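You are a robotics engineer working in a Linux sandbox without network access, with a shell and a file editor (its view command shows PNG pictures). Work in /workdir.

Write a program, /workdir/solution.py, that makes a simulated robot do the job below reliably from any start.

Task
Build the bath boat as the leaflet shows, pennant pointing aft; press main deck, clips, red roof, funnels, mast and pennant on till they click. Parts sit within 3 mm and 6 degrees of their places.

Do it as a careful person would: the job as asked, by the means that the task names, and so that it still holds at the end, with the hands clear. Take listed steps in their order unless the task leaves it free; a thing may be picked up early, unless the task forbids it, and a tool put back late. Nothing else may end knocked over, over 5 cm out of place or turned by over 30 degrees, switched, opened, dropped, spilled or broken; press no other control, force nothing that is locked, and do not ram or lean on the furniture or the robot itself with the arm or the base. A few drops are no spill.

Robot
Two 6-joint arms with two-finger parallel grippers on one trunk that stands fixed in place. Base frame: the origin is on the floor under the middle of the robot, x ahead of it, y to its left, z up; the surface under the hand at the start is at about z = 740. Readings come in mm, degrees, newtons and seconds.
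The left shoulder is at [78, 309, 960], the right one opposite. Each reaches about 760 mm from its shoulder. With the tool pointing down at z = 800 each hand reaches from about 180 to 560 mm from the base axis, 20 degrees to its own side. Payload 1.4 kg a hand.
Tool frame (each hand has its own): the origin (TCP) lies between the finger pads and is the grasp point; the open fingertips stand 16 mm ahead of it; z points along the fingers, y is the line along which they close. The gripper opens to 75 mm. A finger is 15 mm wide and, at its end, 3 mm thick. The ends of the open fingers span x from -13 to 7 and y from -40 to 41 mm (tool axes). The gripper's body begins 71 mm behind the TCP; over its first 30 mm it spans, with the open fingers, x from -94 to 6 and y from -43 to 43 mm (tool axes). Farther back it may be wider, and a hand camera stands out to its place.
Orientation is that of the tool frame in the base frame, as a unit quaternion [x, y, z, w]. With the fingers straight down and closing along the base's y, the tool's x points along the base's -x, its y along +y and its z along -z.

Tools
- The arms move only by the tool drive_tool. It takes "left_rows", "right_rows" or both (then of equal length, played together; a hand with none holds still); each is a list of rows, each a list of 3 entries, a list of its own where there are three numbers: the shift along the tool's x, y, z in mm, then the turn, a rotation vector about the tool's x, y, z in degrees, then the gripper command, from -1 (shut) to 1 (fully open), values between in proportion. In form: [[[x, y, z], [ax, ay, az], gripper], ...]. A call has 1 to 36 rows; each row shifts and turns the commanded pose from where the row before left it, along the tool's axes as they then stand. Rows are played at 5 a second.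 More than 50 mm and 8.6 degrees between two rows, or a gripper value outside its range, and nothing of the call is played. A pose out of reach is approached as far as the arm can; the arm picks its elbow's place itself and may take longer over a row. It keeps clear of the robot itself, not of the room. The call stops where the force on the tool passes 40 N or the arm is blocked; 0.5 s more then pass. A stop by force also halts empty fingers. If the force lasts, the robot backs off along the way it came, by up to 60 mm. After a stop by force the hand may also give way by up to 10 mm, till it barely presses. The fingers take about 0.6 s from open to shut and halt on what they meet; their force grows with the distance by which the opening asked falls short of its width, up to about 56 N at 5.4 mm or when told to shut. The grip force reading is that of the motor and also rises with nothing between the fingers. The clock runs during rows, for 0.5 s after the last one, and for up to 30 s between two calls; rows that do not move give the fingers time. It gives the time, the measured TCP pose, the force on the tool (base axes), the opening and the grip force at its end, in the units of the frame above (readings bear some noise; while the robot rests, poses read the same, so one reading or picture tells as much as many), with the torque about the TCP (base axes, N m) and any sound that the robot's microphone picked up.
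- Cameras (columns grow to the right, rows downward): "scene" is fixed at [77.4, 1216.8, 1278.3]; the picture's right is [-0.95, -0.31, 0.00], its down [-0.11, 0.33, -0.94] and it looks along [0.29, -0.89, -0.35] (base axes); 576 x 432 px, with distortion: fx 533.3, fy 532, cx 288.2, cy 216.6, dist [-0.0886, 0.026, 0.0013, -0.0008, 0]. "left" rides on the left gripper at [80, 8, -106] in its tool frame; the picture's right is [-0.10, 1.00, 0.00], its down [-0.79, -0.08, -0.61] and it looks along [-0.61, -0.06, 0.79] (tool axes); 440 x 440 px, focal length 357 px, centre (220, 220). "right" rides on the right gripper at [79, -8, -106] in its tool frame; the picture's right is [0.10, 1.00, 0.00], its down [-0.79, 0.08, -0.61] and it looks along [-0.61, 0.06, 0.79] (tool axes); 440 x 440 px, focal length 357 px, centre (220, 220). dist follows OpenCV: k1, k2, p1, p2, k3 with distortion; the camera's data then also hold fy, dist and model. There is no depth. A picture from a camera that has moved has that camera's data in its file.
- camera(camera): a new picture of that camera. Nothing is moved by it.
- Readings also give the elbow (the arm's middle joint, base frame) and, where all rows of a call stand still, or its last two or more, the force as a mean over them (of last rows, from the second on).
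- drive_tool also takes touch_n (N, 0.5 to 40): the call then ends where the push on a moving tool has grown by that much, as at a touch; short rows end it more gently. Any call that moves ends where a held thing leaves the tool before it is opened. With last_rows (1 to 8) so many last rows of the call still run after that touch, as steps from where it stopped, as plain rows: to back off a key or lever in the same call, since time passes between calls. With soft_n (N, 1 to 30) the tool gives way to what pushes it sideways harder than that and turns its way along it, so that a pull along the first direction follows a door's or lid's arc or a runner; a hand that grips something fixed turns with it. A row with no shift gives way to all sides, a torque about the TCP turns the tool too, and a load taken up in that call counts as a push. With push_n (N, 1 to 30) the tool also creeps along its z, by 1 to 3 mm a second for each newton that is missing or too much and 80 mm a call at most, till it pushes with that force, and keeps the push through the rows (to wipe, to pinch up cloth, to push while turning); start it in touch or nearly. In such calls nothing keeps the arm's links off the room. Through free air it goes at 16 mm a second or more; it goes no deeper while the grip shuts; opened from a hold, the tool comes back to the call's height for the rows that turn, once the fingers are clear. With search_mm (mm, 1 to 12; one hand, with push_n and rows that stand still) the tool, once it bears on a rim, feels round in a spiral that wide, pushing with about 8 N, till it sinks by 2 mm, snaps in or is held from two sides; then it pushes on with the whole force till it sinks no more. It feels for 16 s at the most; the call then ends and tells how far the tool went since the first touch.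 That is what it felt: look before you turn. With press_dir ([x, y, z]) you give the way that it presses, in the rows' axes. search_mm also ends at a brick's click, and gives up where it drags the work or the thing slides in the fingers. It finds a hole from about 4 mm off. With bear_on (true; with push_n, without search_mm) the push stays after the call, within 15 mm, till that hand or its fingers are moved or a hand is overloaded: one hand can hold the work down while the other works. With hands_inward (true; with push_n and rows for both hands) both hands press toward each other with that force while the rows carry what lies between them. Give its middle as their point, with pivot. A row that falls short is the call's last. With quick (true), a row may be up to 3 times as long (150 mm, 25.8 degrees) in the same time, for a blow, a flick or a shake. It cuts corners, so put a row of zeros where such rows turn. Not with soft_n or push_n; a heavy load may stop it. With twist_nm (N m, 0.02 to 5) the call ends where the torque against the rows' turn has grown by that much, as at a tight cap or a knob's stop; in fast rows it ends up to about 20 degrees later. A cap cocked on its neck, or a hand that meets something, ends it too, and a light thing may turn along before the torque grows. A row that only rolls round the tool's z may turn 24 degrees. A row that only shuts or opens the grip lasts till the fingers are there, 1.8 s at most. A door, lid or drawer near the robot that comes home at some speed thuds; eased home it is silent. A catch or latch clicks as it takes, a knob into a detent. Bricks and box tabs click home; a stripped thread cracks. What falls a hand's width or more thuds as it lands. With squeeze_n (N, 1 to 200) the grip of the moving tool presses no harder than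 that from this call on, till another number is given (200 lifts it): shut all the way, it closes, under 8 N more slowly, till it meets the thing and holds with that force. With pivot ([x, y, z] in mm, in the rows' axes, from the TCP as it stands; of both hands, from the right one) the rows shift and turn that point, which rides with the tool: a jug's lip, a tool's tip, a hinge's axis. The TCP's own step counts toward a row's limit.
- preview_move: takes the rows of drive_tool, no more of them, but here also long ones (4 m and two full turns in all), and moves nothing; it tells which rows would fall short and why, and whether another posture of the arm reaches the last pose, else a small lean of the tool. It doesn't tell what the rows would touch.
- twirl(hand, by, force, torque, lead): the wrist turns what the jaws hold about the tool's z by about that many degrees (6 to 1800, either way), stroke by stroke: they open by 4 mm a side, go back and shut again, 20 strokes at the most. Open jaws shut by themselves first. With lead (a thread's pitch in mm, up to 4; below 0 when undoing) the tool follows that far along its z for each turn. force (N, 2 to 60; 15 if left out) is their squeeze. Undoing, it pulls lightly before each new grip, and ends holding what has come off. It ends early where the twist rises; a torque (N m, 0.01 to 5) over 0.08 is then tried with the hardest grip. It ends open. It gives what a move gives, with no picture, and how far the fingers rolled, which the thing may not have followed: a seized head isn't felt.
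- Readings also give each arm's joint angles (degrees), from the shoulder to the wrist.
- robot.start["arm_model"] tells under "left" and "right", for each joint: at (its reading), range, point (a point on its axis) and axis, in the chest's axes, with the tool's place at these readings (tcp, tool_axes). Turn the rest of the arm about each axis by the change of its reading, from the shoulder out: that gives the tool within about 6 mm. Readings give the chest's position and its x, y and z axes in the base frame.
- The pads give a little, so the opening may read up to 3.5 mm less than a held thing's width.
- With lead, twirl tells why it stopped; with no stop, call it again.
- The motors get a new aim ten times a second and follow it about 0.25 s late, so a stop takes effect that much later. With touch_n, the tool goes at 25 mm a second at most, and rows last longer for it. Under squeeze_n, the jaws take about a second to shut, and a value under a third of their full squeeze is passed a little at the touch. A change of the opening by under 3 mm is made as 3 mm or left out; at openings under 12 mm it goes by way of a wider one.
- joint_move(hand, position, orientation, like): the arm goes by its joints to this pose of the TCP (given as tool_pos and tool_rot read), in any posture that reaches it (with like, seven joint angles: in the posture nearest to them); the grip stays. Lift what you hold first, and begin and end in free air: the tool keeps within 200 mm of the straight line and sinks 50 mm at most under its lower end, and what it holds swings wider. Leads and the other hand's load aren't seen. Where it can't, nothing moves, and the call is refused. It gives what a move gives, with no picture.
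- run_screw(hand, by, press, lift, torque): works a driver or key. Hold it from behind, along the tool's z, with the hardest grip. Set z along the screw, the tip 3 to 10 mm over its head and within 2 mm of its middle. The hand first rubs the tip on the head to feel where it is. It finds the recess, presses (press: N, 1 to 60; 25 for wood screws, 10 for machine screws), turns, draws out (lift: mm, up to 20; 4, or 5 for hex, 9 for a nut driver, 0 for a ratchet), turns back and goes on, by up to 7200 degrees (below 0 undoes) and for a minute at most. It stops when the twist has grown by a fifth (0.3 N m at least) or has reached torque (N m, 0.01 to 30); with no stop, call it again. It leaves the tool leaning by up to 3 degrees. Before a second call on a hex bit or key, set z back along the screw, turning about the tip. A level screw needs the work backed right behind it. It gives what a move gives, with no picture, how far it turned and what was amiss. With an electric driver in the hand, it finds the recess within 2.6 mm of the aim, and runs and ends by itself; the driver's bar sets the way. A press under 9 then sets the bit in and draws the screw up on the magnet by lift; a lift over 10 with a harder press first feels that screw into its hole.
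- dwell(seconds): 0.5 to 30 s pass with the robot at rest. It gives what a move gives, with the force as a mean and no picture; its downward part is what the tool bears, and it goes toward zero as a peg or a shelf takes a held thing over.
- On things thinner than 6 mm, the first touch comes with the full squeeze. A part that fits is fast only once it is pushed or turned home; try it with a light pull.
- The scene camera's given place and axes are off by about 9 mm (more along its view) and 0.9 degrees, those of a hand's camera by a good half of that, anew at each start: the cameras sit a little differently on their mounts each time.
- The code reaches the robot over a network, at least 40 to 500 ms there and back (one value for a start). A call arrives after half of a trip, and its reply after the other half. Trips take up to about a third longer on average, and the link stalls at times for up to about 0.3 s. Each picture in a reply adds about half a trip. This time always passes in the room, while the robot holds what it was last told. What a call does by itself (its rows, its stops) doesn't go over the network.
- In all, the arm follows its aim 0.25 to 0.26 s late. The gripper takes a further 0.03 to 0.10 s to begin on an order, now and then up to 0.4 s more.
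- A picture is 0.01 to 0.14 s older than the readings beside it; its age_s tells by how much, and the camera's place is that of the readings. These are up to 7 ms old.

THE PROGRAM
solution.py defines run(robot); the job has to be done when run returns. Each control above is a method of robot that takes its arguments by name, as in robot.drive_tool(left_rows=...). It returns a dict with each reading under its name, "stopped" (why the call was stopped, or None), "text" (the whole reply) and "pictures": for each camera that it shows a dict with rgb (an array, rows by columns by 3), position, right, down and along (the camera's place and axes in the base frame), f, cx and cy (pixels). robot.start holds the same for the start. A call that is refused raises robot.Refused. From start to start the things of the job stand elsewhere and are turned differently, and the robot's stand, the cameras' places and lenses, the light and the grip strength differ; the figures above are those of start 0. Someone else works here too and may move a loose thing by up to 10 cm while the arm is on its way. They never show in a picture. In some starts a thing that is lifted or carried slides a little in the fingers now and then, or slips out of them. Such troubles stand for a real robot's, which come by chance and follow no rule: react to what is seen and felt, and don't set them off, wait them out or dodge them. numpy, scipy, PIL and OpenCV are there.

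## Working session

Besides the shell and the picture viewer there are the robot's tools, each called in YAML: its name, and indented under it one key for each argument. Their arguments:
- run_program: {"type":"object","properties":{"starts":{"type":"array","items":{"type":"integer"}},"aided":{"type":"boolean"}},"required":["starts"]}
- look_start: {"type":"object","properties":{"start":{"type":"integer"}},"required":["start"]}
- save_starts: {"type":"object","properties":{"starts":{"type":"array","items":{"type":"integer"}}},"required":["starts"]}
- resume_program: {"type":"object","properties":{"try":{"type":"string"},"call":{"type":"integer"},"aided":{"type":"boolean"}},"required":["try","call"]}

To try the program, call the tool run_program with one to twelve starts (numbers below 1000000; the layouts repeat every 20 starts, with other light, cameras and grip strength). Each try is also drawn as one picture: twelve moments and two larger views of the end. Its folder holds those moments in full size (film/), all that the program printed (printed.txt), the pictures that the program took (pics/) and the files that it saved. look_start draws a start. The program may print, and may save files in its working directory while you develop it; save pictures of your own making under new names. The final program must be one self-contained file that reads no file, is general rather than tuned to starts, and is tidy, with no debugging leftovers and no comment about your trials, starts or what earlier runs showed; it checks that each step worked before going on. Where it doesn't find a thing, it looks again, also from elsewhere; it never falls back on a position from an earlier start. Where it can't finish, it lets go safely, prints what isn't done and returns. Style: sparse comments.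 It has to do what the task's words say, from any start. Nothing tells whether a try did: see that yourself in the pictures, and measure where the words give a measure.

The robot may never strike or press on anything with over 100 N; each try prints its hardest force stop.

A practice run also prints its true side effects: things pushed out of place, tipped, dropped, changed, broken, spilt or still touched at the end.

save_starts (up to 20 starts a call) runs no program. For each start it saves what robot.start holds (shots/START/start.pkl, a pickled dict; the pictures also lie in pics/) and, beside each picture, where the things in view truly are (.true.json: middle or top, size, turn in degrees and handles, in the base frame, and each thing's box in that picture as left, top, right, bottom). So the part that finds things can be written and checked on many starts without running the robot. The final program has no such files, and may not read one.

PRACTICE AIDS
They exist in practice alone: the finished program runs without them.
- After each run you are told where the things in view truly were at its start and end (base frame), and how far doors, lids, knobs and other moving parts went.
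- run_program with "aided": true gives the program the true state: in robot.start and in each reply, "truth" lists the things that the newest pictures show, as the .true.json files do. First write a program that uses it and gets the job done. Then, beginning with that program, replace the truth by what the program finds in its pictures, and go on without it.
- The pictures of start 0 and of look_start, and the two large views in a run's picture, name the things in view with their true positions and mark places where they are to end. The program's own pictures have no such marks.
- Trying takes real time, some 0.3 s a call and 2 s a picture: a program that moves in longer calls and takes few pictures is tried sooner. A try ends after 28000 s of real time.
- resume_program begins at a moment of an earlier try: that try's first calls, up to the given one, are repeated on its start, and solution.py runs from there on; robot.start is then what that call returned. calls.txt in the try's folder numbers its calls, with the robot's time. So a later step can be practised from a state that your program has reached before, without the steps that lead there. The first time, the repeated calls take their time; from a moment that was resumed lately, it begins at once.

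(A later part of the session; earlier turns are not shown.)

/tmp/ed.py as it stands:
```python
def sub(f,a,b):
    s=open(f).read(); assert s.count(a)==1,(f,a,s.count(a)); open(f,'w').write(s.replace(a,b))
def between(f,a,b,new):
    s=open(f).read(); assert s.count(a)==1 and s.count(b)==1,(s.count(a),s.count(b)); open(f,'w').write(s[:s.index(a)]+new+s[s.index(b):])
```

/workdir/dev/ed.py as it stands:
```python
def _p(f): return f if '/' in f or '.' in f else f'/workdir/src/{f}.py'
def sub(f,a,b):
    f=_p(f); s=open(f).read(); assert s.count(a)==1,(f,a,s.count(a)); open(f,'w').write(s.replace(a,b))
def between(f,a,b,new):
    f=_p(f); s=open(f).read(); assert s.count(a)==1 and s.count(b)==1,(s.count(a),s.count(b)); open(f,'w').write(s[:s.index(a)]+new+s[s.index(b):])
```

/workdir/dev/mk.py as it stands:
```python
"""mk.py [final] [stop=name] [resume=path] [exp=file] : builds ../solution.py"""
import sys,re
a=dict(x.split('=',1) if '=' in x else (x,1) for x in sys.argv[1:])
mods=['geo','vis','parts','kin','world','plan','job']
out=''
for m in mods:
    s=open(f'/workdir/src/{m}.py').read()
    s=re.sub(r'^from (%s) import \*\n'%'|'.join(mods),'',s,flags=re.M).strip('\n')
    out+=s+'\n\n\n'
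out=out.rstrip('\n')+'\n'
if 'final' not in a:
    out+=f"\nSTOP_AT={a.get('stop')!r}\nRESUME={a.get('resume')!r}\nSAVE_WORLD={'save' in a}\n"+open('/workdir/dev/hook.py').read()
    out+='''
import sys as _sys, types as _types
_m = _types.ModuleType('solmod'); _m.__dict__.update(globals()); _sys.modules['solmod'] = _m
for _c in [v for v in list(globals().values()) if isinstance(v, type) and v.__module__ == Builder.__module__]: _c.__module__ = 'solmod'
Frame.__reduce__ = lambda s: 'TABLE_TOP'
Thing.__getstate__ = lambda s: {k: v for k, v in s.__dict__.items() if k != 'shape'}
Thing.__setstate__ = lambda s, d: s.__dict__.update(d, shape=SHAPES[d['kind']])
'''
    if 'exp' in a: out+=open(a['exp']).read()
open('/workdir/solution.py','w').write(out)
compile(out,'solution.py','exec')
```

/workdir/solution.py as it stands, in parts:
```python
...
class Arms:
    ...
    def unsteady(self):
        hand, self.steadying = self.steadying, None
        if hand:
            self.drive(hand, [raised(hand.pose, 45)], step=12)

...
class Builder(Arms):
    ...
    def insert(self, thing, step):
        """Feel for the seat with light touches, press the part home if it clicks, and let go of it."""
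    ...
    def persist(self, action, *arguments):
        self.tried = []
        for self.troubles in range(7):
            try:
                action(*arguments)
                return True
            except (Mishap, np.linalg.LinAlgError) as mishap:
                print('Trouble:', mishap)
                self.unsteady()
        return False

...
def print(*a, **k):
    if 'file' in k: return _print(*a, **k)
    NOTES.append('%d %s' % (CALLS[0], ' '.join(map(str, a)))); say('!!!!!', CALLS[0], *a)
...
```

View /tmp/m.png

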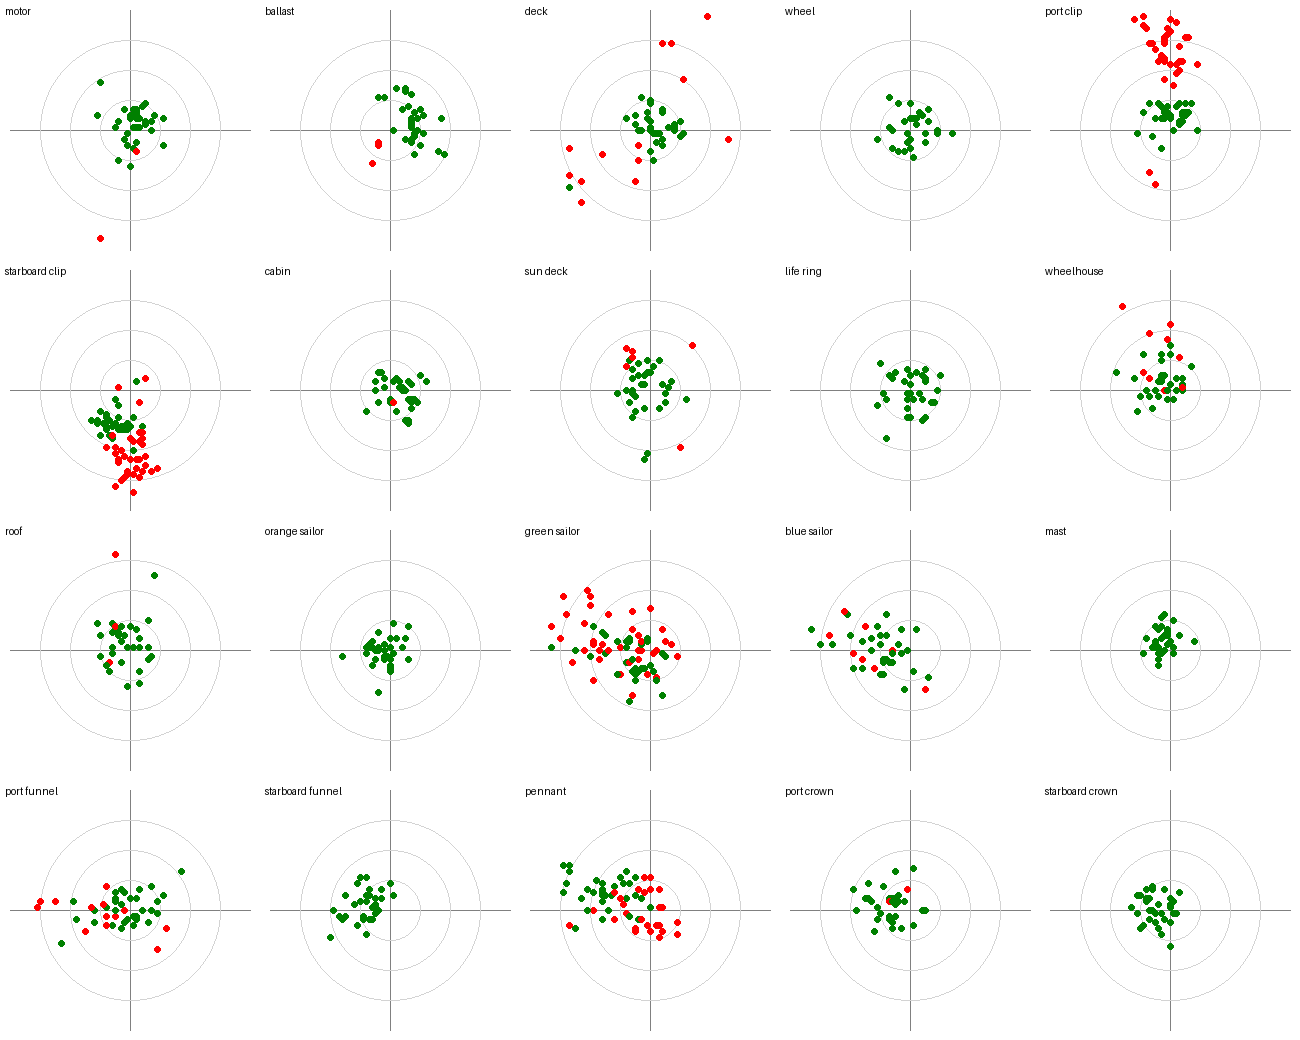

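```bash
cd /workdir; cat src/world.py | sed -n 330,600p
```

```text
        self.follow(hull, [jolt], self.showing(riders))

    def follow_all(self, suspects=()):
        """Fit all known things: first the load, then the boat as a whole, then the rest."""
        world, hull, grip = self.world, self.world.hull, self.hand.pose @ at(*FINGERTIP)
        for thing in world.things:
            if thing.parent is self.hand:
                world.doubt(thing, np.multiply(SLIP, 0.08), grip)
                if thing.kind == 'pennant':  # its round collar can roll between the fingers
                    world.doubt(thing, (0, 0, 0, 0, 0, 3), thing.pose)
                self.follow(thing, [spread(thing.pose, np.multiply(SLIP, k), grip) for k in (1, 2.5)])
        if hull.parent and (self.showing([hull]) or not hull.trust):
            self.follow_boat(suspects)
        for thing in self.showing(world.known()):
            if thing.parent is TABLE_TOP and thing is not hull:
                world.doubt(thing, (0.15, 0.15, 0, 0, 0, 12 / thing.shape.radius))
            elif not (thing.rests_on(hull) and hull in self.seen and world.boat()[1:]):
                continue
            if thing.kind == 'wheel':
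                world.doubt(thing, (0, 0, 0, 0, 6, 0), thing.pose)
            self.follow(thing, [spread(thing.pose, np.multiply(ASKEW, k)) for k in (1, 2) if thing in suspects])

    def rate(self):
        """Trust a thing as far as it fits; one that is missed twice is forgotten."""
        for thing in self.world.known():
            if thing in self and not self.grazes(self.seen[thing]):
                score = self.seen[thing].score
                thing.trust = max((thing.trust + score) / 2, thing.trust - 0.04) if thing.trust else score
            elif thing in self.missed and thing.parent is TABLE_TOP:
                if not thing.trust and thing is not self.world.hull:
                    thing.parent = None
                thing.trust = 0.0

    def relocate(self, group):
        """Look for the boat, with all that is on it, round its last place: a guess, and the fit from it."""
        C, hull, scene = self.from_base(), group[0], self.scene()
        points = np.vstack([apply(thing.pose, thing.shape.skin[::9]) for thing in group])
        X = apply(C, points)
        depth, _, colour, _ = cast(project(X), {thing.key: scene[thing.key] for thing in group})
        use = (np.abs(depth - X[:, 2]) < 2) & (colour != COLOURS.index('tan'))
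        local, colour = apply(inv(hull.pose), points[use]), colour[use]
        hidden = [item for key, item in scene.items() if key not in [thing.key for thing in group]]
        like = self.picture.like - self.picture.like.mean((1, 2), keepdims=True) - 0.3
        like *= 1 - np.max([silhouette(*item) for item in hidden], 0)
        options = []
        for dx, dy, turn in product(range(-120, 121, 8), range(-120, 121, 8), (-8, 0, 8)):
            T = pose(p=(dx, dy, 0)) @ hull.pose @ at(yaw=turn)
            uv = project(apply(C @ T, local))
            inside = in_frame(uv)
            x, y = uv[inside].astype(int).T
            options.append((like[colour[inside], y, x].sum(), T))
        guesses = []
        for score, T in sorted(options, key=lambda option: -option[0])[:60]:
            if score > 0 and len(guesses) < 3 and all(norm((T - other)[:3, 3]) > 20 for other in guesses):
                guesses.append(T)
        fits = [(T, self.fit(group, C @ T, spread(T, (6, 6, 1.5, 0.7, 0.7, 4)), scene)) for T in guesses]
        return max(fits, key=lambda option: option[1].score, default=(None, Fit(None)))

    def adopt(self, thing, guess, fit, doubt, riders=()):
        """Take a thing to rest where a fit puts it, at the height and tilt of the guess, if the picture bears it out."""
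        world, T = self.world, inv(self.from_base()) @ fit.T
        before = thing.parent, thing.local, world.cov.copy()
        centre = apply(guess, thing.shape.centre)
        spot = self.on_plane(project(apply(fit.T, thing.shape.centre)), centre[2])
        world.put(thing, TABLE_TOP, at(*spot, yaw_of(T @ inv(guess))) @ at(*-centre) @ guess, doubt)
        if thing.kind == 'wheel':
            world.doubt(thing, (0, 0, 0, 0, 10, 0), thing.pose)
        if self.follow(thing, riders=self.showing(riders), near=True).good:
            thing.trust = fit.score
            return True
        thing.parent, thing.local, world.cov = before
        return False

    def on_plane(self, uv, z):
        C = self.hand.pose @ self.hand.mount
        ray = C[:3, :3] @ rays(np.asarray(uv, float))
        return C[:3, 3] + ray * (z - C[2, 3]) / min(ray[2], -0.05)

    def guesses(self, thing, rests, free):
        """Poses on the table at which the thing would fill a patch of its colour, best first."""
        shape, C = thing.shape, self.from_base()
        like = cv2.resize(self.picture.like[shape.colours[0]], None, fx=0.5, fy=0.5, interpolation=cv2.INTER_AREA) * free
        _, _, stats, middles = cv2.connectedComponentsWithStats((like > 0.5).astype(np.uint8))
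        like, free = (np.pad(a, 110).astype(np.float32) for a in (like, free))
        found = []
        for patch, (area, middle) in enumerate(zip(stats[1:, 4], middles[1:] * 2 + 0.5)):
            for rest, turns in rests if area > 12 else ():
                centre = apply(rest, shape.centre)
                spot = self.on_plane(middle, centre[2])
                across = shape.radius * FOCAL / 2 / apply(C, spot)[2]
                for yaw in turns if reachable(spot, shape) and across > 6 and 0.08 < area / across ** 2 < 8 else ():
                    T = at(*spot, yaw) @ at(*-centre) @ rest
                    mask = silhouette(shape, C @ T, shape.colours[0], 2)
                    x, y, w, h = cv2.boundingRect(mask)
                    inside = np.pad(mask[y:y + h, x:x + w], 3)
                    around = cv2.dilate(inside, np.ones((7, 7), np.uint8)) - inside
                    m = int(min(0.5 * across + 2, 100))
                    window = np.s_[y + 107 - m:y + 113 + h + m, x + 107 - m:x + 113 + w + m]
                    hit, shown, spill = (cv2.matchTemplate(a[window], b.astype(np.float32), cv2.TM_CCORR)
                                         for a, b in ((like, inside), (free, inside), (like, around)))
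                    score = hit / (np.maximum(shown, 0.5 * inside.sum()) + spill + 0.3 * np.maximum(area - hit, 1))
                    dy, dx = np.unravel_index(score.argmax(), score.shape)
                    moved = self.on_plane(middle + 2 * np.array([dx - m, dy - m]), centre[2])
                    found.append((score.max(), patch, pose(p=moved - spot) @ T))
        best = []
        for score, patch, T in sorted(found, key=lambda f: -f[0]):
            rivals = [other for origin, other in best if origin == patch]
            if score > 0.4 and len(rivals) < 4 and all(np.abs(untwist(inv(T) @ other)).max() > 25 for other in rivals):
                best.append((patch, T))
        return [T for _, T in best[:20]]

    def tracings(self, thing, rests, free):
        """Poses at which a flat part's upper edges lie over edges seen; its colour may be that of the table."""
        shape, C, half = thing.shape, self.from_base(), int(0.6 * thing.shape.radius)
        eye, middle = inv(C)[:3, 3], self.on_plane((MIDDLE, 280), TRAY)
        cells = middle + 2 * np.stack(np.meshgrid(*[np.arange(-100 - half, 101 + half)] * 2, 0), -1)[:, :, 0]
        field = self.picture.grain(project(apply(C, cells)), free)
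        upper = shape.crease & (np.maximum(shape.n1[:, 2], shape.n2[:, 2]) > 0.9)
        found = []
        for (rest, _), yaw in product(rests, range(0, 360, 5)):
            centre = apply(rest, shape.centre)
            T = at(*self.on_plane((MIDDLE, 280), centre[2]), yaw) @ at(*-centre) @ rest
            sight = apply(T, shape.V) - eye
            flat = (eye + sight * (TRAY - eye[2]) / sight[:, 2:] - middle)[:, :2] / 2 + half
            score = cv2.matchTemplate(field, strokes(flat[shape.a[upper]], flat[shape.b[upper]], 2 * half + 1), cv2.TM_CCORR)
            y, x = np.unravel_index(score.argmax(), score.shape)
            shift = (cells[y + half, x + half] - middle) * (centre[2] - eye[2]) / (TRAY - eye[2])
            found.append((score.max(), pose(p=shift) @ T))
        return [T for _, T in sorted(found, key=lambda f: -f[0])[:4]]

    def sightings(self, thing, scene, free):
        """Guesses at a standing thing that the picture bears out, each with its fit and its doubt."""
        for guess in self.guesses(thing, ways_to_lie(thing)[0], free):
            fit = self.fit([thing], self.from_base() @ guess, spread(guess, (5, 5, 3, 1.5, 1.5, 7)), scene)
            if self.convinces(thing, fit, scene):
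                yield guess, fit, LOOSE

    def convinces(self, thing, fit, scene):
        return (fit.score > FIRST_FIT and fit.points >= 40 and not self.grazes(fit)
                and self.share(thing, fit.T, scene) > thing.least_share)

    def weigh(self, thing, guess, S, scene):
        """The fit from a guess, and how much speaks for it."""
        fit = self.fit([thing], self.from_base() @ guess, S, scene)
        shows = fit.points >= 30 and self.share(thing, fit.T, scene) > 0.3
        return fit, fit.merit * self.likeness(thing, fit.T, scene) if shows else 0.0

    def landings(self, thing, scene):
        """How a fallen part may lie, on any side or askew on something; the likeliest way first."""
        C, shape, found = self.from_base(), thing.shape, []
        free = 1 - np.max([silhouette(*item, None if key == 'gripper' else shape.colours[0], 2)
                           for key, item in scene.items()], 0)
        find = self.tracings if thing.kind == 'deck' else self.guesses
        for rests, perched in product(ways_to_lie(thing), (False, True)):
            for guess in find(thing, askew(shape, rests) if perched else rests, free):
                sight = pose(C[:3, :3].T if perched else None, apply(guess, shape.centre))
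                S = spread(guess, (3, 3, 20, 12, 12, 12) if perched else (5, 5, 3, 4, 4, 7), sight)
                fit, evidence = self.weigh(thing, guess, S, scene)
                T = inv(C) @ fit.T
                odds = (0.85 if perched else 1) * (0.92 if tilt_of(T) > 45 else 1)
                if evidence and self.world.bears(thing, T):
                    found.append(Landing(odds * evidence, odds, T, fit))
        return sorted(found, key=lambda landing: -landing.evidence)

    def fallen_sightings(self, thing, scene):
        return [(way.pose, way.fit, PERCHED) for way in self.landings(thing, scene)
                if way.evidence > 0.26 and self.convinces(thing, way.fit, scene)][:1]

    def search(self):
        """Look for lost and doubtful things anywhere in the picture; where two claim one spot, the better fit wins."""
        world = self.world
        things = [t for t in world.things if t.trust < SURE_FIT and t.parent in (None, TABLE_TOP)
                  and not (t is world.hull and (t.trust or world.boat()[1:]))]
        scene = self.scene(things)
        free = 1 - np.max([silhouette(*item, shrink=2) for item in scene.values()], 0)
        claims = []
        for kind, thing in {t.kind: t for t in sorted(things, key=lambda t: t.fallen)}.items():
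            sightings = self.fallen_sightings(thing, scene) if thing.fallen else self.sightings(thing, scene, free)
            claims += [(kind, *sighting) for sighting in sightings]
        for kind, guess, fit, doubt in sorted(claims, key=lambda claim: -claim[2].score):
            T = inv(self.from_base()) @ fit.T
            clash = [thing for thing in world.known() if thing.trust and thing.meets(SHAPES[kind], T)
                     and (doubt is LOOSE or thing.kind == kind)]
            thing = min((t for t in things if t.kind == kind),
                        key=lambda t: (t not in clash, t.trust, norm((t.pose - T)[:3, 3]) if t.parent else 150))
            weaker = all(t in things and t.trust < fit.score - 0.08 for t in clash + [thing])
            cradle = doubt is LOOSE and (norm(world.stands - apply(T, thing.shape.centre)) < 10).any()
            if weaker and not cradle and reachable(T[:3, 3], thing.shape) and self.adopt(thing, guess, fit, doubt):
                for other in set(clash) - {thing}:
                    other.parent, other.trust = None, 0.0
                    self.seen.pop(other, None)


def verdict(views, thing, spot):
    """The pose of a fallen part near a spot that suits all views best, and how well it does."""
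    scenes, best = [view.scene([thing]) for view in views], (0.0, None)
    for k, view in enumerate(views):
        near = [way for way in view.landings(thing, scenes[k])
                if norm(apply(way.pose, thing.shape.centre) - spot) < 30 + thing.shape.radius][:5]
        if thing in view:
            near.append(Landing(0, 0.8, inv(view.from_base()) @ view.seen[thing].T, view.seen[thing]))
        for way in near:
            # The view before settles how far off the part is.
            sight = pose(view.from_base()[:3, :3].T, apply(way.pose, thing.shape.centre))
            fit = views[k - 1].weigh(thing, way.pose, spread(way.pose, (2, 2, 15, 4, 4, 4), sight), scenes[k - 1])[0]
            for T in way.pose, inv(views[k - 1].from_base()) @ fit.T:
                S = spread(T, (2.5, 2.5, 2.5, 2, 2, 3))
                odds = way.odds * (1.25 if T[:3, 2] @ thing.laid_up > 0.7 else 1)
                evidence = odds * np.mean([v.weigh(thing, T, S, scene)[1] for v, scene in zip(views, scenes)])
                best = max(best, (evidence, T), key=lambda option: option[0])
    return best


def reachable(spot, shape):
    return spot[0] > 150 and abs(spot[1]) < 620 and np.hypot(spot[0] - 60, abs(spot[1]) - 300) < 630 + shape.radius / 2


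def ways_to_lie(thing):
    """For each side that may be down, the foot first: poses, each with the turns about the vertical to try it at."""
    kind, shape, period = thing.kind, thing.shape, SYMMETRY.get(thing.kind, 1)
    turns = -90 + wrap(np.arange(0, period, 10), period)
    floor = (TABLE + TRAY) / 2
    T = at(z=floor - shape.V[:, 2].min() if thing.fallen else STAND_HEIGHT.get(kind, TRAY))
    ways = [[(T @ pose(rot('y', roll)), turns) for roll in ((-20, 0, 20) if kind == 'wheel' else (0,))]]
    if thing.fallen and kind in TURNING_GRIPS:
        sides = [rot('z', a)[:, 0] for a in range(0, period, 90)] + [UP] * (kind in SYMMETRY)
        sides = [shape.falls_on(side) for side in sides]
        for down in np.unique(np.round(np.array(sides) * [1, kind in SYMMETRY, 1], 2), axis=0):
            R = Rotation.align_vectors([-UP], [down])[0].as_matrix()
            ways += [[(shape.laid(R, floor * UP), np.arange(0, 360, 10))]] * bool(down[2] > -0.9)
    return ways


def askew(shape, rests):
    leans = [np.eye(3)] + [rot(axis, sign * min(22, 1400 / shape.radius)) for axis, sign in product('xy', (1, -1))]
    return [(shape.laid(lean @ rests[0][0][:3, :3], height * UP), np.arange(0, 360, 15))
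            for lean, height in product(leans, TRAY + np.array([5, 35, 65]))]


def find_mount(mount, shots):
    """The camera's place on the hand, from the outline of the fingers at several openings, and how well it fits."""
    def outlines(T, step):
        for picture, opening in shots:
            s = visible_edges('gripper', {'gripper': (gripper_shape(opening), T)}, np.zeros(3), step)
            yield picture, pick(s, s['outline'] & (s['sharp'][:, 2] > -40))

    given, shifts = inv(mount), np.array(list(product(range(-16, 17), range(-16, 17), range(-32, 33, 4))))
    agreement = sum(picture.agreement(s, project(apply(given, s['P'])[:, None] + shifts))
                    for picture, s in outlines(given, 12))
    T = pose(p=shifts[agreement.argmax()]) @ given
    stiffness = adjoint(given).T @ np.diag(np.array([6, 6, 10, 0.6, 0.6, 0.6]) ** -2.0) @ adjoint(given)
    for reach in (12, 8, 6, 4, 3, 2, 2):
        H, g, scores = stiffness, stiffness @ untwist(inv(T) @ given), []
        for picture, s in outlines(T, 3):
            offset, strength = picture.match(s, project(apply(T, s['P'])), reach)
            terms = edge_terms(s, T, offset, edge_weight(offset, strength, reach))
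            H, g = H + terms[0], g + terms[1]
            scores.append(np.mean(strength * np.exp(-0.5 * (offset / 1.1) ** 2)))
        T = T @ twist(np.linalg.solve(H, g))
    return inv(T), min(scores)
```

```bash
cd /workdir; cat src/vis.py
```

```text
from geo import *

# Hue and its tolerance in degrees, then the ranges of saturation and of value.
PALETTE = {
    'red': (5, 6, 0.68, 1.0, 0.1, 1.0),
    'orange': (27, 6, 0.76, 1.0, 0.25, 1.0),
    'brown': (26, 7, 0.62, 0.78, 0.12, 0.58),
    'skin': (29, 7, 0.5, 0.76, 0.25, 1.0),
    'tan': (47, 14, 0.3, 0.68, 0.42, 1.0),
    'yellow': (47, 8, 0.7, 1.0, 0.2, 1.0),
    'green': (131, 14, 0.47, 0.8, 0.12, 1.0),
    'blue': (213, 11, 0.6, 1.0, 0.12, 1.0),
    'glass': (198, 22, 0.3, 0.9, 0.1, 0.7),
    'pink': (338, 12, 0.48, 0.78, 0.2, 1.0),
    'white': (0, 180, 0.0, 0.25, 0.48, 1.0),
    'steel': (0, 180, 0.0, 0.22, 0.3, 1.0),
    'black': (0, 180, 0.0, 0.4, 0.0, 0.3),
    'finger': (0, 180, 0.0, 1.0, 0.0, 0.34),
    'tray': (130, 16, 0.24, 0.4, 0.25, 1.0),
}
COLOURS = list(PALETTE)
FOCAL, MIDDLE, SIDE = 356.8, 219.5, 440
GAMMA, DARK = 1.5, 0.12


class Shape:
    """Triangles and edges of a union of solids."""

    def __init__(self, *solids):
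        points, tris, edges = [], [], []
        for V, faces, bevel in solids:
            base, sides = sum(map(len, points)), {}
            points.append(V)
            for face, colour in faces:
                normal = unit(np.cross(V[face], np.roll(V[face], -1, 0)).sum(0))
                tris += [(base + np.array([face[0], a, b]), normal, COLOURS.index(colour))
                         for a, b in zip(face[1:], face[2:])]
                for a, b in zip(face, face[1:] + face[:1]):
                    sides[a, b] = normal, colour
            edges += [(base + a, base + b, *sides[a, b], *sides[b, a], bevel) for a, b in sides if a < b]
        self.V = np.vstack(points)
        self.tris, self.normals, self.colours = map(np.array, zip(*tris))
        self.a, self.b, self.n1, c1, self.n2, c2, self.bevel = map(np.array, zip(*edges))
        self.crease = ((self.n1 * self.n2).sum(1) < 0.82) | (c1 != c2)
        self.centre = (self.V.min(0) + self.V.max(0)) / 2
        self.radius = norm(self.V - self.centre).max()

    @cached_property
    def skin(self):
        """Points spread over the surface, about 3 mm apart."""
        points = []
        for a, b, c in self.V[self.tris]:
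            n = int(max(norm(b - a), norm(c - a)) / 2) + 2
            u, v = np.meshgrid(np.linspace(0, 1, n), np.linspace(0, 1, n))
            points.append(a + np.c_[u[u + v < 1.001], v[u + v < 1.001]] @ [b - a, c - a])
        points = np.vstack([self.V] + points)
        return points[np.unique(np.round(points / 2.5), axis=0, return_index=True)[1]]

    @cached_property
    def facets(self):
        """Normals of the convex hull, each divided by its facet's distance from the centre of mass."""
        planes = ConvexHull(self.V).equations
        return planes[:, :3] / -(planes @ np.r_[self.skin.mean(0), 1])[:, None]

    def falls_on(self, down):
        """The side on which the shape comes to rest when it is let go with a direction downward."""
        for _ in range(4):
            down = self.facets[(self.facets @ down).argmax()]
        return unit(down)

    def laid(self, R, spot):
        """The pose, turned by R, with the middle over a spot and the lowest point at its height."""
        return pose(R, spot - np.r_[R[:2] @ self.centre, (self.V @ R[2]).min()])


def project(X):
    return X[..., :2] / np.maximum(X[..., 2:], 1.0) * FOCAL + MIDDLE


def rays(uv):
    return np.concatenate([(uv - MIDDLE) / FOCAL, np.ones_like(uv[..., :1])], -1)


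def in_frame(uv, border=4):
    return ((uv >= border) & (uv <= SIDE - 1 - border)).all(-1)


def cast(uv, scene):
    """Depth, normal, colour and owner of the nearest surface at each pixel; scene maps names to (shape, pose)."""
    D = rays(uv)
    depth, normal = np.full(len(D), 1e5), np.zeros((len(D), 3))
    colour, owner = np.full(len(D), -1), np.full(len(D), '', object)
    for name, (shape, T) in scene.items():
        V = apply(T, shape.V)
        q = project(V)
        near = np.flatnonzero((uv >= q.min(0)).all(1) & (uv <= q.max(0)).all(1) & (depth > V[:, 2].min()))
        if not len(near):
            continue
        N = shape.normals @ T[:3, :3].T
        d = (N * V[shape.tris[:, 0]]).sum(1)
        front = np.flatnonzero(d < 0)
        P = V[shape.tris[front]]
        W, ray = np.cross(P, np.roll(P, -1, 1)).astype(np.float32), D[near].astype(np.float32)
        i, j = np.nonzero((ray @ W[:, 0].T <= 0) & (ray @ W[:, 1].T <= 0) & (ray @ W[:, 2].T <= 0))
        i, j = near[i], front[j]
        z = d[j] / np.minimum((D[i] * N[j]).sum(1), -1e-9)
        order = np.argsort(-z)
        order = order[z[order] < depth[i[order]]]
        i, j = i[order], j[order]
        depth[i], normal[i], colour[i], owner[i] = z[order], N[j], shape.colours[j], name
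    return depth, normal, colour, owner


def edge_points(shape, T, step):
    """Points on the outline and the creases: in the part's frame, with their normals in the picture."""
    eye = inv(T)[:3, 3]
    A, B = shape.V[shape.a], shape.V[shape.b]
    ray = unit(eye - (A + B) / 2)
    f1, f2 = (shape.n1 * ray).sum(1), (shape.n2 * ray).sum(1)
    rim = (f1 > 0) != (f2 > 0)
    a, b = apply(T, A), apply(T, B)
    use = (rim | (shape.crease & (np.minimum(f1, f2) > 0.1))) & (np.minimum(a[:, 2], b[:, 2]) > 15)
    length = np.minimum(norm(project(a) - project(b)), 900) * use
    count = np.diff(np.r_[0, np.round(np.cumsum(length) / step)]).astype(int)
    e = np.repeat(np.arange(len(A)), count)
    t = (np.arange(len(e)) - np.repeat(np.cumsum(count) - count, count) + 0.5) / count[e]
    P = A[e] + t[:, None] * (B - A)[e]
    mid = unit(shape.n1 + shape.n2)[e]
    side = unit(np.cross((B - A)[e], eye - P))
    side *= np.sign((side * mid).sum(1) + 1e-9)[:, None]
    half = np.maximum((mid * shape.n1[e]).sum(1), 0.5)[:, None]
    rounded = P + shape.bevel[e, None] * (np.where(rim[e, None], side, mid) - mid / half)
    return {'P': rounded, 'sharp': P, 'n': unit((side @ T[:3, :3].T)[:, :2])}


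def pick(table, rows):
    return {key: value[rows] for key, value in table.items()}


def visible_edges(name, scene, up, step=3.0, gap=1.8):
    """The edge points of one thing that show, with what is expected on their two sides."""
    shape, T = scene[name]
    s = edge_points(shape, T, step)
    s = pick(s, in_frame(project(apply(T, s['P']))))
    X = apply(T, s['sharp'])
    uv = project(X)
    hits = cast(np.vstack([uv, uv - gap * s['n'], uv + gap * s['n']]), scene)
    depth, normal, colour, owner = (h.reshape(3, len(X), *h.shape[1:]) for h in hits)
    ahead = X[:, 2] - depth
    facing = np.abs((normal[0] * unit(X)).sum(1))
    shows = ahead[0] * np.maximum(facing, 0.25) < 0.7
    shows &= ~((owner[1:] != name) & (ahead[1:] > 4)).any(0) & (owner[1:] == name).any(0)
    flat = (colour[1] == colour[2]) & ((normal[1] * normal[2]).sum(1) > 0.9)
    shows &= ~(flat & (depth[2] - depth[1] < 3))
    s.update(inner=colour[1], outer=colour[2], rise=(normal[2] - normal[1]) @ up - flat,
             outline=(owner[1] == name) & (owner[2] != name))
    return pick(s, shows)


def hsv(image):
    """Hue, value, and a saturation that is freed of the camera's tone curve."""
    top, low = image.max(2), image.min(2)
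    return cv2.cvtColor(image, cv2.COLOR_RGB2HSV)[..., 0], 1 - (low + 0.02) * (1.2 - top) / (1.2 - low) / (top + 0.02), top


def warmth_of(rgb):
    """Log ratios of red to blue on the pale green trays: their median tells the colour cast."""
    image = cv2.GaussianBlur(rgb.astype(np.float32) / 255, (0, 0), 1.5)[::4, ::4].copy()
    h, s, v = hsv(image)
    tray = image[(abs(h - 125) < 45) & (abs(s - 0.32) < 0.13) & (abs(v - 0.6) < 0.28)]
    return np.log(tray[:, 0] / tray[:, 2]) + 0.04


def brightness(colours):
    """What a step in colour is measured against; highlights count less, as the camera flattens them."""
    return (norm(colours) + DARK) * np.clip(2.4 - 2 * np.abs(colours.mean(-1)) ** (1 / GAMMA), 0.45, 1)


class Picture:
    def __init__(self, rgb, warmth=0.0):
        image = rgb.astype(np.float32) / 255
        self.image = image ** GAMMA
        image = cv2.GaussianBlur(image, (0, 0), 0.7)
        gains = np.exp(np.float32([-0.5, 0, 0.5]) * np.float32(warmth) * (1 - image.min(2, keepdims=True) ** 10))
        balanced = np.minimum(image * gains, 1)
        h, s, v = hsv(np.where(image > 0.97, balanced.max(2, keepdims=True), balanced))

        def within(x, low, high, soft):
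            return np.exp(-0.5 * (np.maximum(np.maximum(low - x, x - high), 0) / soft) ** 2)

        tint = np.array([within(wrap(h - hue), -span, span, 4) * within(s, s0, s1, 0.045)
                         for hue, span, s0, s1, _, _ in PALETTE.values()])
        glare = within(v, 0.55, 1, 0.06) * np.array([within(wrap(h - hue), -span - 6, span, 4) * (s < s1) * (s0 > 0.45)
                                                     for hue, span, s0, s1, _, _ in PALETTE.values()])
        tint[[COLOURS.index('white'), COLOURS.index('steel')]] *= 1 - 0.8 * tint[-1] * (v > 0.25)
        self.like = tint * [within(v, v0, v1, 0.06) for *_, v0, v1 in PALETTE.values()]
        shaded = tint * [within(v, v0 / 2, v1, 0.06) for *_, v0, v1 in PALETTE.values()]
        self.maybe = np.maximum(np.max([self.like, 0.8 * shaded, 0.45 * glare], 0), 0.7 * within(v, 0, 0.14, 0.05))
        for shiny, least in ('steel', 0.6), ('black', 0.6 * within(s, 0, 0.2, 0.045)):
            self.maybe[COLOURS.index(shiny)] = np.maximum(self.maybe[COLOURS.index(shiny)], least)
        soft = cv2.GaussianBlur(self.image, (0, 0), 1.3)
        gx, gy = (cv2.Sobel(soft, cv2.CV_32F, *d) / 4 / brightness(soft)[..., None] for d in ((1, 0), (0, 1)))
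        self.tensor = np.stack([(gx * gx).sum(2), 2 * (gx * gy).sum(2), (gy * gy).sum(2)], -1)

    def grain(self, uv, free):
        """The directions of the edges, as doubled angles, in a view that is redrawn from these pixels."""
        uv = uv.astype(np.float32)
        view = cv2.remap(cv2.GaussianBlur(self.image, (0, 0), 1), uv, None, cv2.INTER_LINEAR)
        shows = cv2.erode(cv2.remap(free, uv / 2, None, cv2.INTER_NEAREST), np.ones((5, 5), np.uint8))
        gx, gy = (cv2.Sobel(view, cv2.CV_32F, *d) / 4 / brightness(view)[..., None] for d in ((1, 0), (0, 1)))
        weight = shows / ((gx * gx + gy * gy).sum(2) + 0.05 ** 2)
        doubled = np.dstack([(gy * gy - gx * gx).sum(2), -2 * (gx * gy).sum(2)])
        return cv2.GaussianBlur(doubled * weight[..., None], (0, 0), 1.2)

    def sides(self, s, inside, outside):
        """How well the colours at these places suit the two sides of each edge."""
        def suits(uv, own, other):
            x, y = np.moveaxis(np.clip(np.round(uv), 0, SIDE - 1).astype(int), -1, 0)
            return np.where(own < 0, 1 - 0.7 * self.like[other, y, x], self.maybe[own, y, x])

        inner, outer = s['inner'][:, None], s['outer'][:, None]
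        return (0.2 + 0.8 * suits(inside, inner, outer)) * (0.2 + 0.8 * suits(outside, outer, inner))

    def match(self, s, uv, reach):
        """Offset to the most fitting edge along each normal, and how good that edge is."""
        k = np.arange(-reach - 2, reach + 2.01, 0.5)
        line = uv[:, None] + k[:, None] * s['n'][:, None]
        across = (s['n'][:, ::-1] * [1, -1])[:, None]
        profile = sum(cv2.remap(self.image, (line + o * across).astype(np.float32), None, cv2.INTER_CUBIC,
                                borderMode=cv2.BORDER_REPLICATE) for o in (-1, 0, 1)) / 3
        change = profile[:, 5:-3] - profile[:, 3:-5]
        slope = norm(change)
        contrast = slope / brightness(profile[:, 4:-4])
        shaded = (s['inner'] == s['outer']) & (np.abs(s['rise']) > 0.5)
        wrong_way = shaded[:, None] & (change.sum(2) * s['rise'][:, None] < 0)
        good = np.minimum(contrast / 0.1, np.sqrt(contrast / 0.1)) * self.sides(s, line[:, :-8], line[:, 8:])
        good *= np.where(wrong_way, 0.3, 1.0)
        k = k[4:-4]
        peak = (slope[:, 1:-1] >= slope[:, :-2]) & (slope[:, 1:-1] > slope[:, 2:])
        score = peak * (good * np.exp(-0.5 * (k / (0.7 * reach)) ** 2))[:, 1:-1]
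        i, j = np.arange(len(uv)), score.argmax(1) + 1
        left, top, right = slope[i, j - 1], slope[i, j], slope[i, j + 1]
        fine = np.clip(0.5 * (left - right) / np.minimum(left - 2 * top + right, -1e-6), -1, 1)
        return k[j] + 0.5 * fine, np.minimum(good[i, j], 1.0) * peak[i, j - 1]

    def agreement(self, s, uv):
        """How well the edges lie over real ones, for many layouts uv[point, layout] at once."""
        x, y = np.moveaxis(np.clip(np.round(uv), 0, SIDE - 1).astype(int), -1, 0)
        nx, ny = s['n'].T
        edge = np.einsum('ijk,ik->ij', self.tensor[y, x], np.c_[nx * nx, nx * ny, ny * ny].astype(np.float32))
        step = 2.5 * s['n'][:, None]
        return (np.minimum(np.sqrt(np.abs(edge)) / 0.12, 1) * self.sides(s, uv - step, uv + step)).mean(0)


def strokes(starts, ends, size):
    """Lines drawn as a grain."""
    drawing = np.zeros((size, size, 2), np.float32)
    for a, b, (x, y) in zip(np.round(starts).astype(int), np.round(ends).astype(int), unit(ends - starts)):
        cv2.line(drawing, a, b, (x * x - y * y, 2 * x * y))
    return drawing


def edge_terms(s, T, offset, weight, is_round=False):
    """Normal equations for a small move of a thing in its own frame, allowing for a common bias of its edges."""
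    X = apply(T, s['P'])
    G = np.c_[s['n'], -(s['n'] * X[:, :2]).sum(1) / X[:, 2]] * FOCAL / X[:, 2:] @ T[:3, :3]
    J = np.c_[G, np.radians(np.cross(s['P'], G)) * [1, 1, not is_round], s['n'], s['outline']]
    H, g = J.T @ (J * weight[:, None]), J.T @ (weight * offset)
    K = H[:6, 6:] @ np.linalg.inv(H[6:, 6:] + np.diag([40, 40, 12]))
    H, g = H[:6, :6] - K @ H[6:, :6], g[:6] - K @ g[6:]
    limit = np.linalg.inv(np.eye(6) + H * np.repeat([0.1, 0.07], 3) ** 2)
    return limit @ H, limit @ g


def edge_weight(offset, strength, reach):
    scale = 0.35 * reach
    return 0.3 * (strength / (1 + (offset / scale) ** 2) / scale) ** 2


def silhouette(shape, T, colour=None, shrink=1):
    V = apply(T, shape.V)[shape.tris]
    front = ((shape.normals @ T[:3, :3].T * V[:, 0]).sum(1) < 0) & (V[..., 2].min(1) > 10)
    if colour is not None:
        front &= shape.colours == colour
    mask = np.zeros((SIDE // shrink, SIDE // shrink), np.uint8)
    for corners in np.round(((project(V[front]) + 0.5) / shrink - 0.5) * 8).astype(np.int32):
        cv2.fillConvexPoly(mask, corners, 1, shift=3)
    return mask
```

```bash
cd /workdir; export OMP_NUM_THREADS=1 OPENBLAS_NUM_THREADS=1; python3 - <<'E'
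import sys; sys.path.insert(0,'/workdir/dev')
from ed import *
import numpy as np
print(issubclass(np.linalg.LinAlgError, ValueError))
sub('job','''            except (Mishap, np.linalg.LinAlgError) as mishap:
                print('Trouble:', mishap)
                self.unsteady()
''','''            except (Mishap, ValueError) as mishap:
                print('Trouble:', mishap)
                with suppress(Mishap):
                    self.unsteady()
''')
E
python3 dev/mk.py final && python3 dev/tidy.py; head -12 solution.py; grep -n "open(\|pickle\|truth\|debug\|import " solution.py; grep -n "#" solution.py | cut -c1-170; tail -22 solution.py
```

```text
True
unused ['__contains__', '_', 'run']
keys ['_rows'] 2043 lines
from collections import namedtuple
from contextlib import suppress
from copy import copy
from functools import cached_property
from itertools import product

import cv2
import numpy as np
from scipy.spatial import ConvexHull, cKDTree
from scipy.spatial.transform import Rotation


1:from collections import namedtuple
2:from contextlib import suppress
3:from copy import copy
4:from functools import cached_property
5:from itertools import product
7:import cv2
8:import numpy as np
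9:from scipy.spatial import ConvexHull, cKDTree
10:from scipy.spatial.transform import Rotation
107:# Hue and its tolerance in degrees, then the ranges of saturation and of value.
486:# Turns about the upright axis that leave a part looking the same; the parts not listed are round.
490:SHOULDERED = ('deck', 'mast')  # held just above a shoulder, so that sliding fingers still press
493:# The leaflet's steps: name, kind, what carries it, its place there, how deep it engages, whether it clicks.
518:# Ways to hold a part: where the fingertips go, the width there, and the headings of the hand in the part's frame.
541:# Held so, a part hides the boat from the camera and can only be laid down elsewhere.
544:# Ways to hold a part that has tumbled: the middle of the grip, its width, and the part's axis along which it closes.
563:# Sections of a finger in the tool frame: z, near x, far x, inner y, outer y.
581:JOINT_STIFFNESS = np.array([6.0, 7.0, 5.5, 0.2, 0.2, 0.17])  # N m per degree
635:# Doubts of an arm's readings: joint offsets, shift of its base, sag, place of the fingers, play of the joints.
664:        self.laid_up = np.zeros(3)  # where its top pointed when it was laid down
970:                if thing.kind == 'pennant':  # its round collar can roll between the fingers
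1164:            # The view before settles how far off the part is.
1457:SPRING = 0.11  # mm per newton by which an arm yields unseen by its readings
1875:        # The wheel has end play, so a clip goes down outboard of it.
                self.named[step.name] = thing

    def assemble(self):
        for _ in range(3):
            if not all(step.name in self.named or self.persist(self.fit_part, step) for step in STEPS):
                break
            self.persist(self.review)
            if len(self.named) > len(STEPS):
                break
        self.persist(self.clear_hands)
        undone = self.flaws + [f'the {step.name} is not fitted' for step in STEPS if step.name not in self.named]
        print('Not done: ' + ', '.join(undone) if undone else 'The boat is built.')

    def build(self):
        for hand in self.hands:
            self.persist(self.calibrate, hand)
        self.persist(self.survey)
        self.assemble()


def run(robot):
    Builder(robot).build()
```

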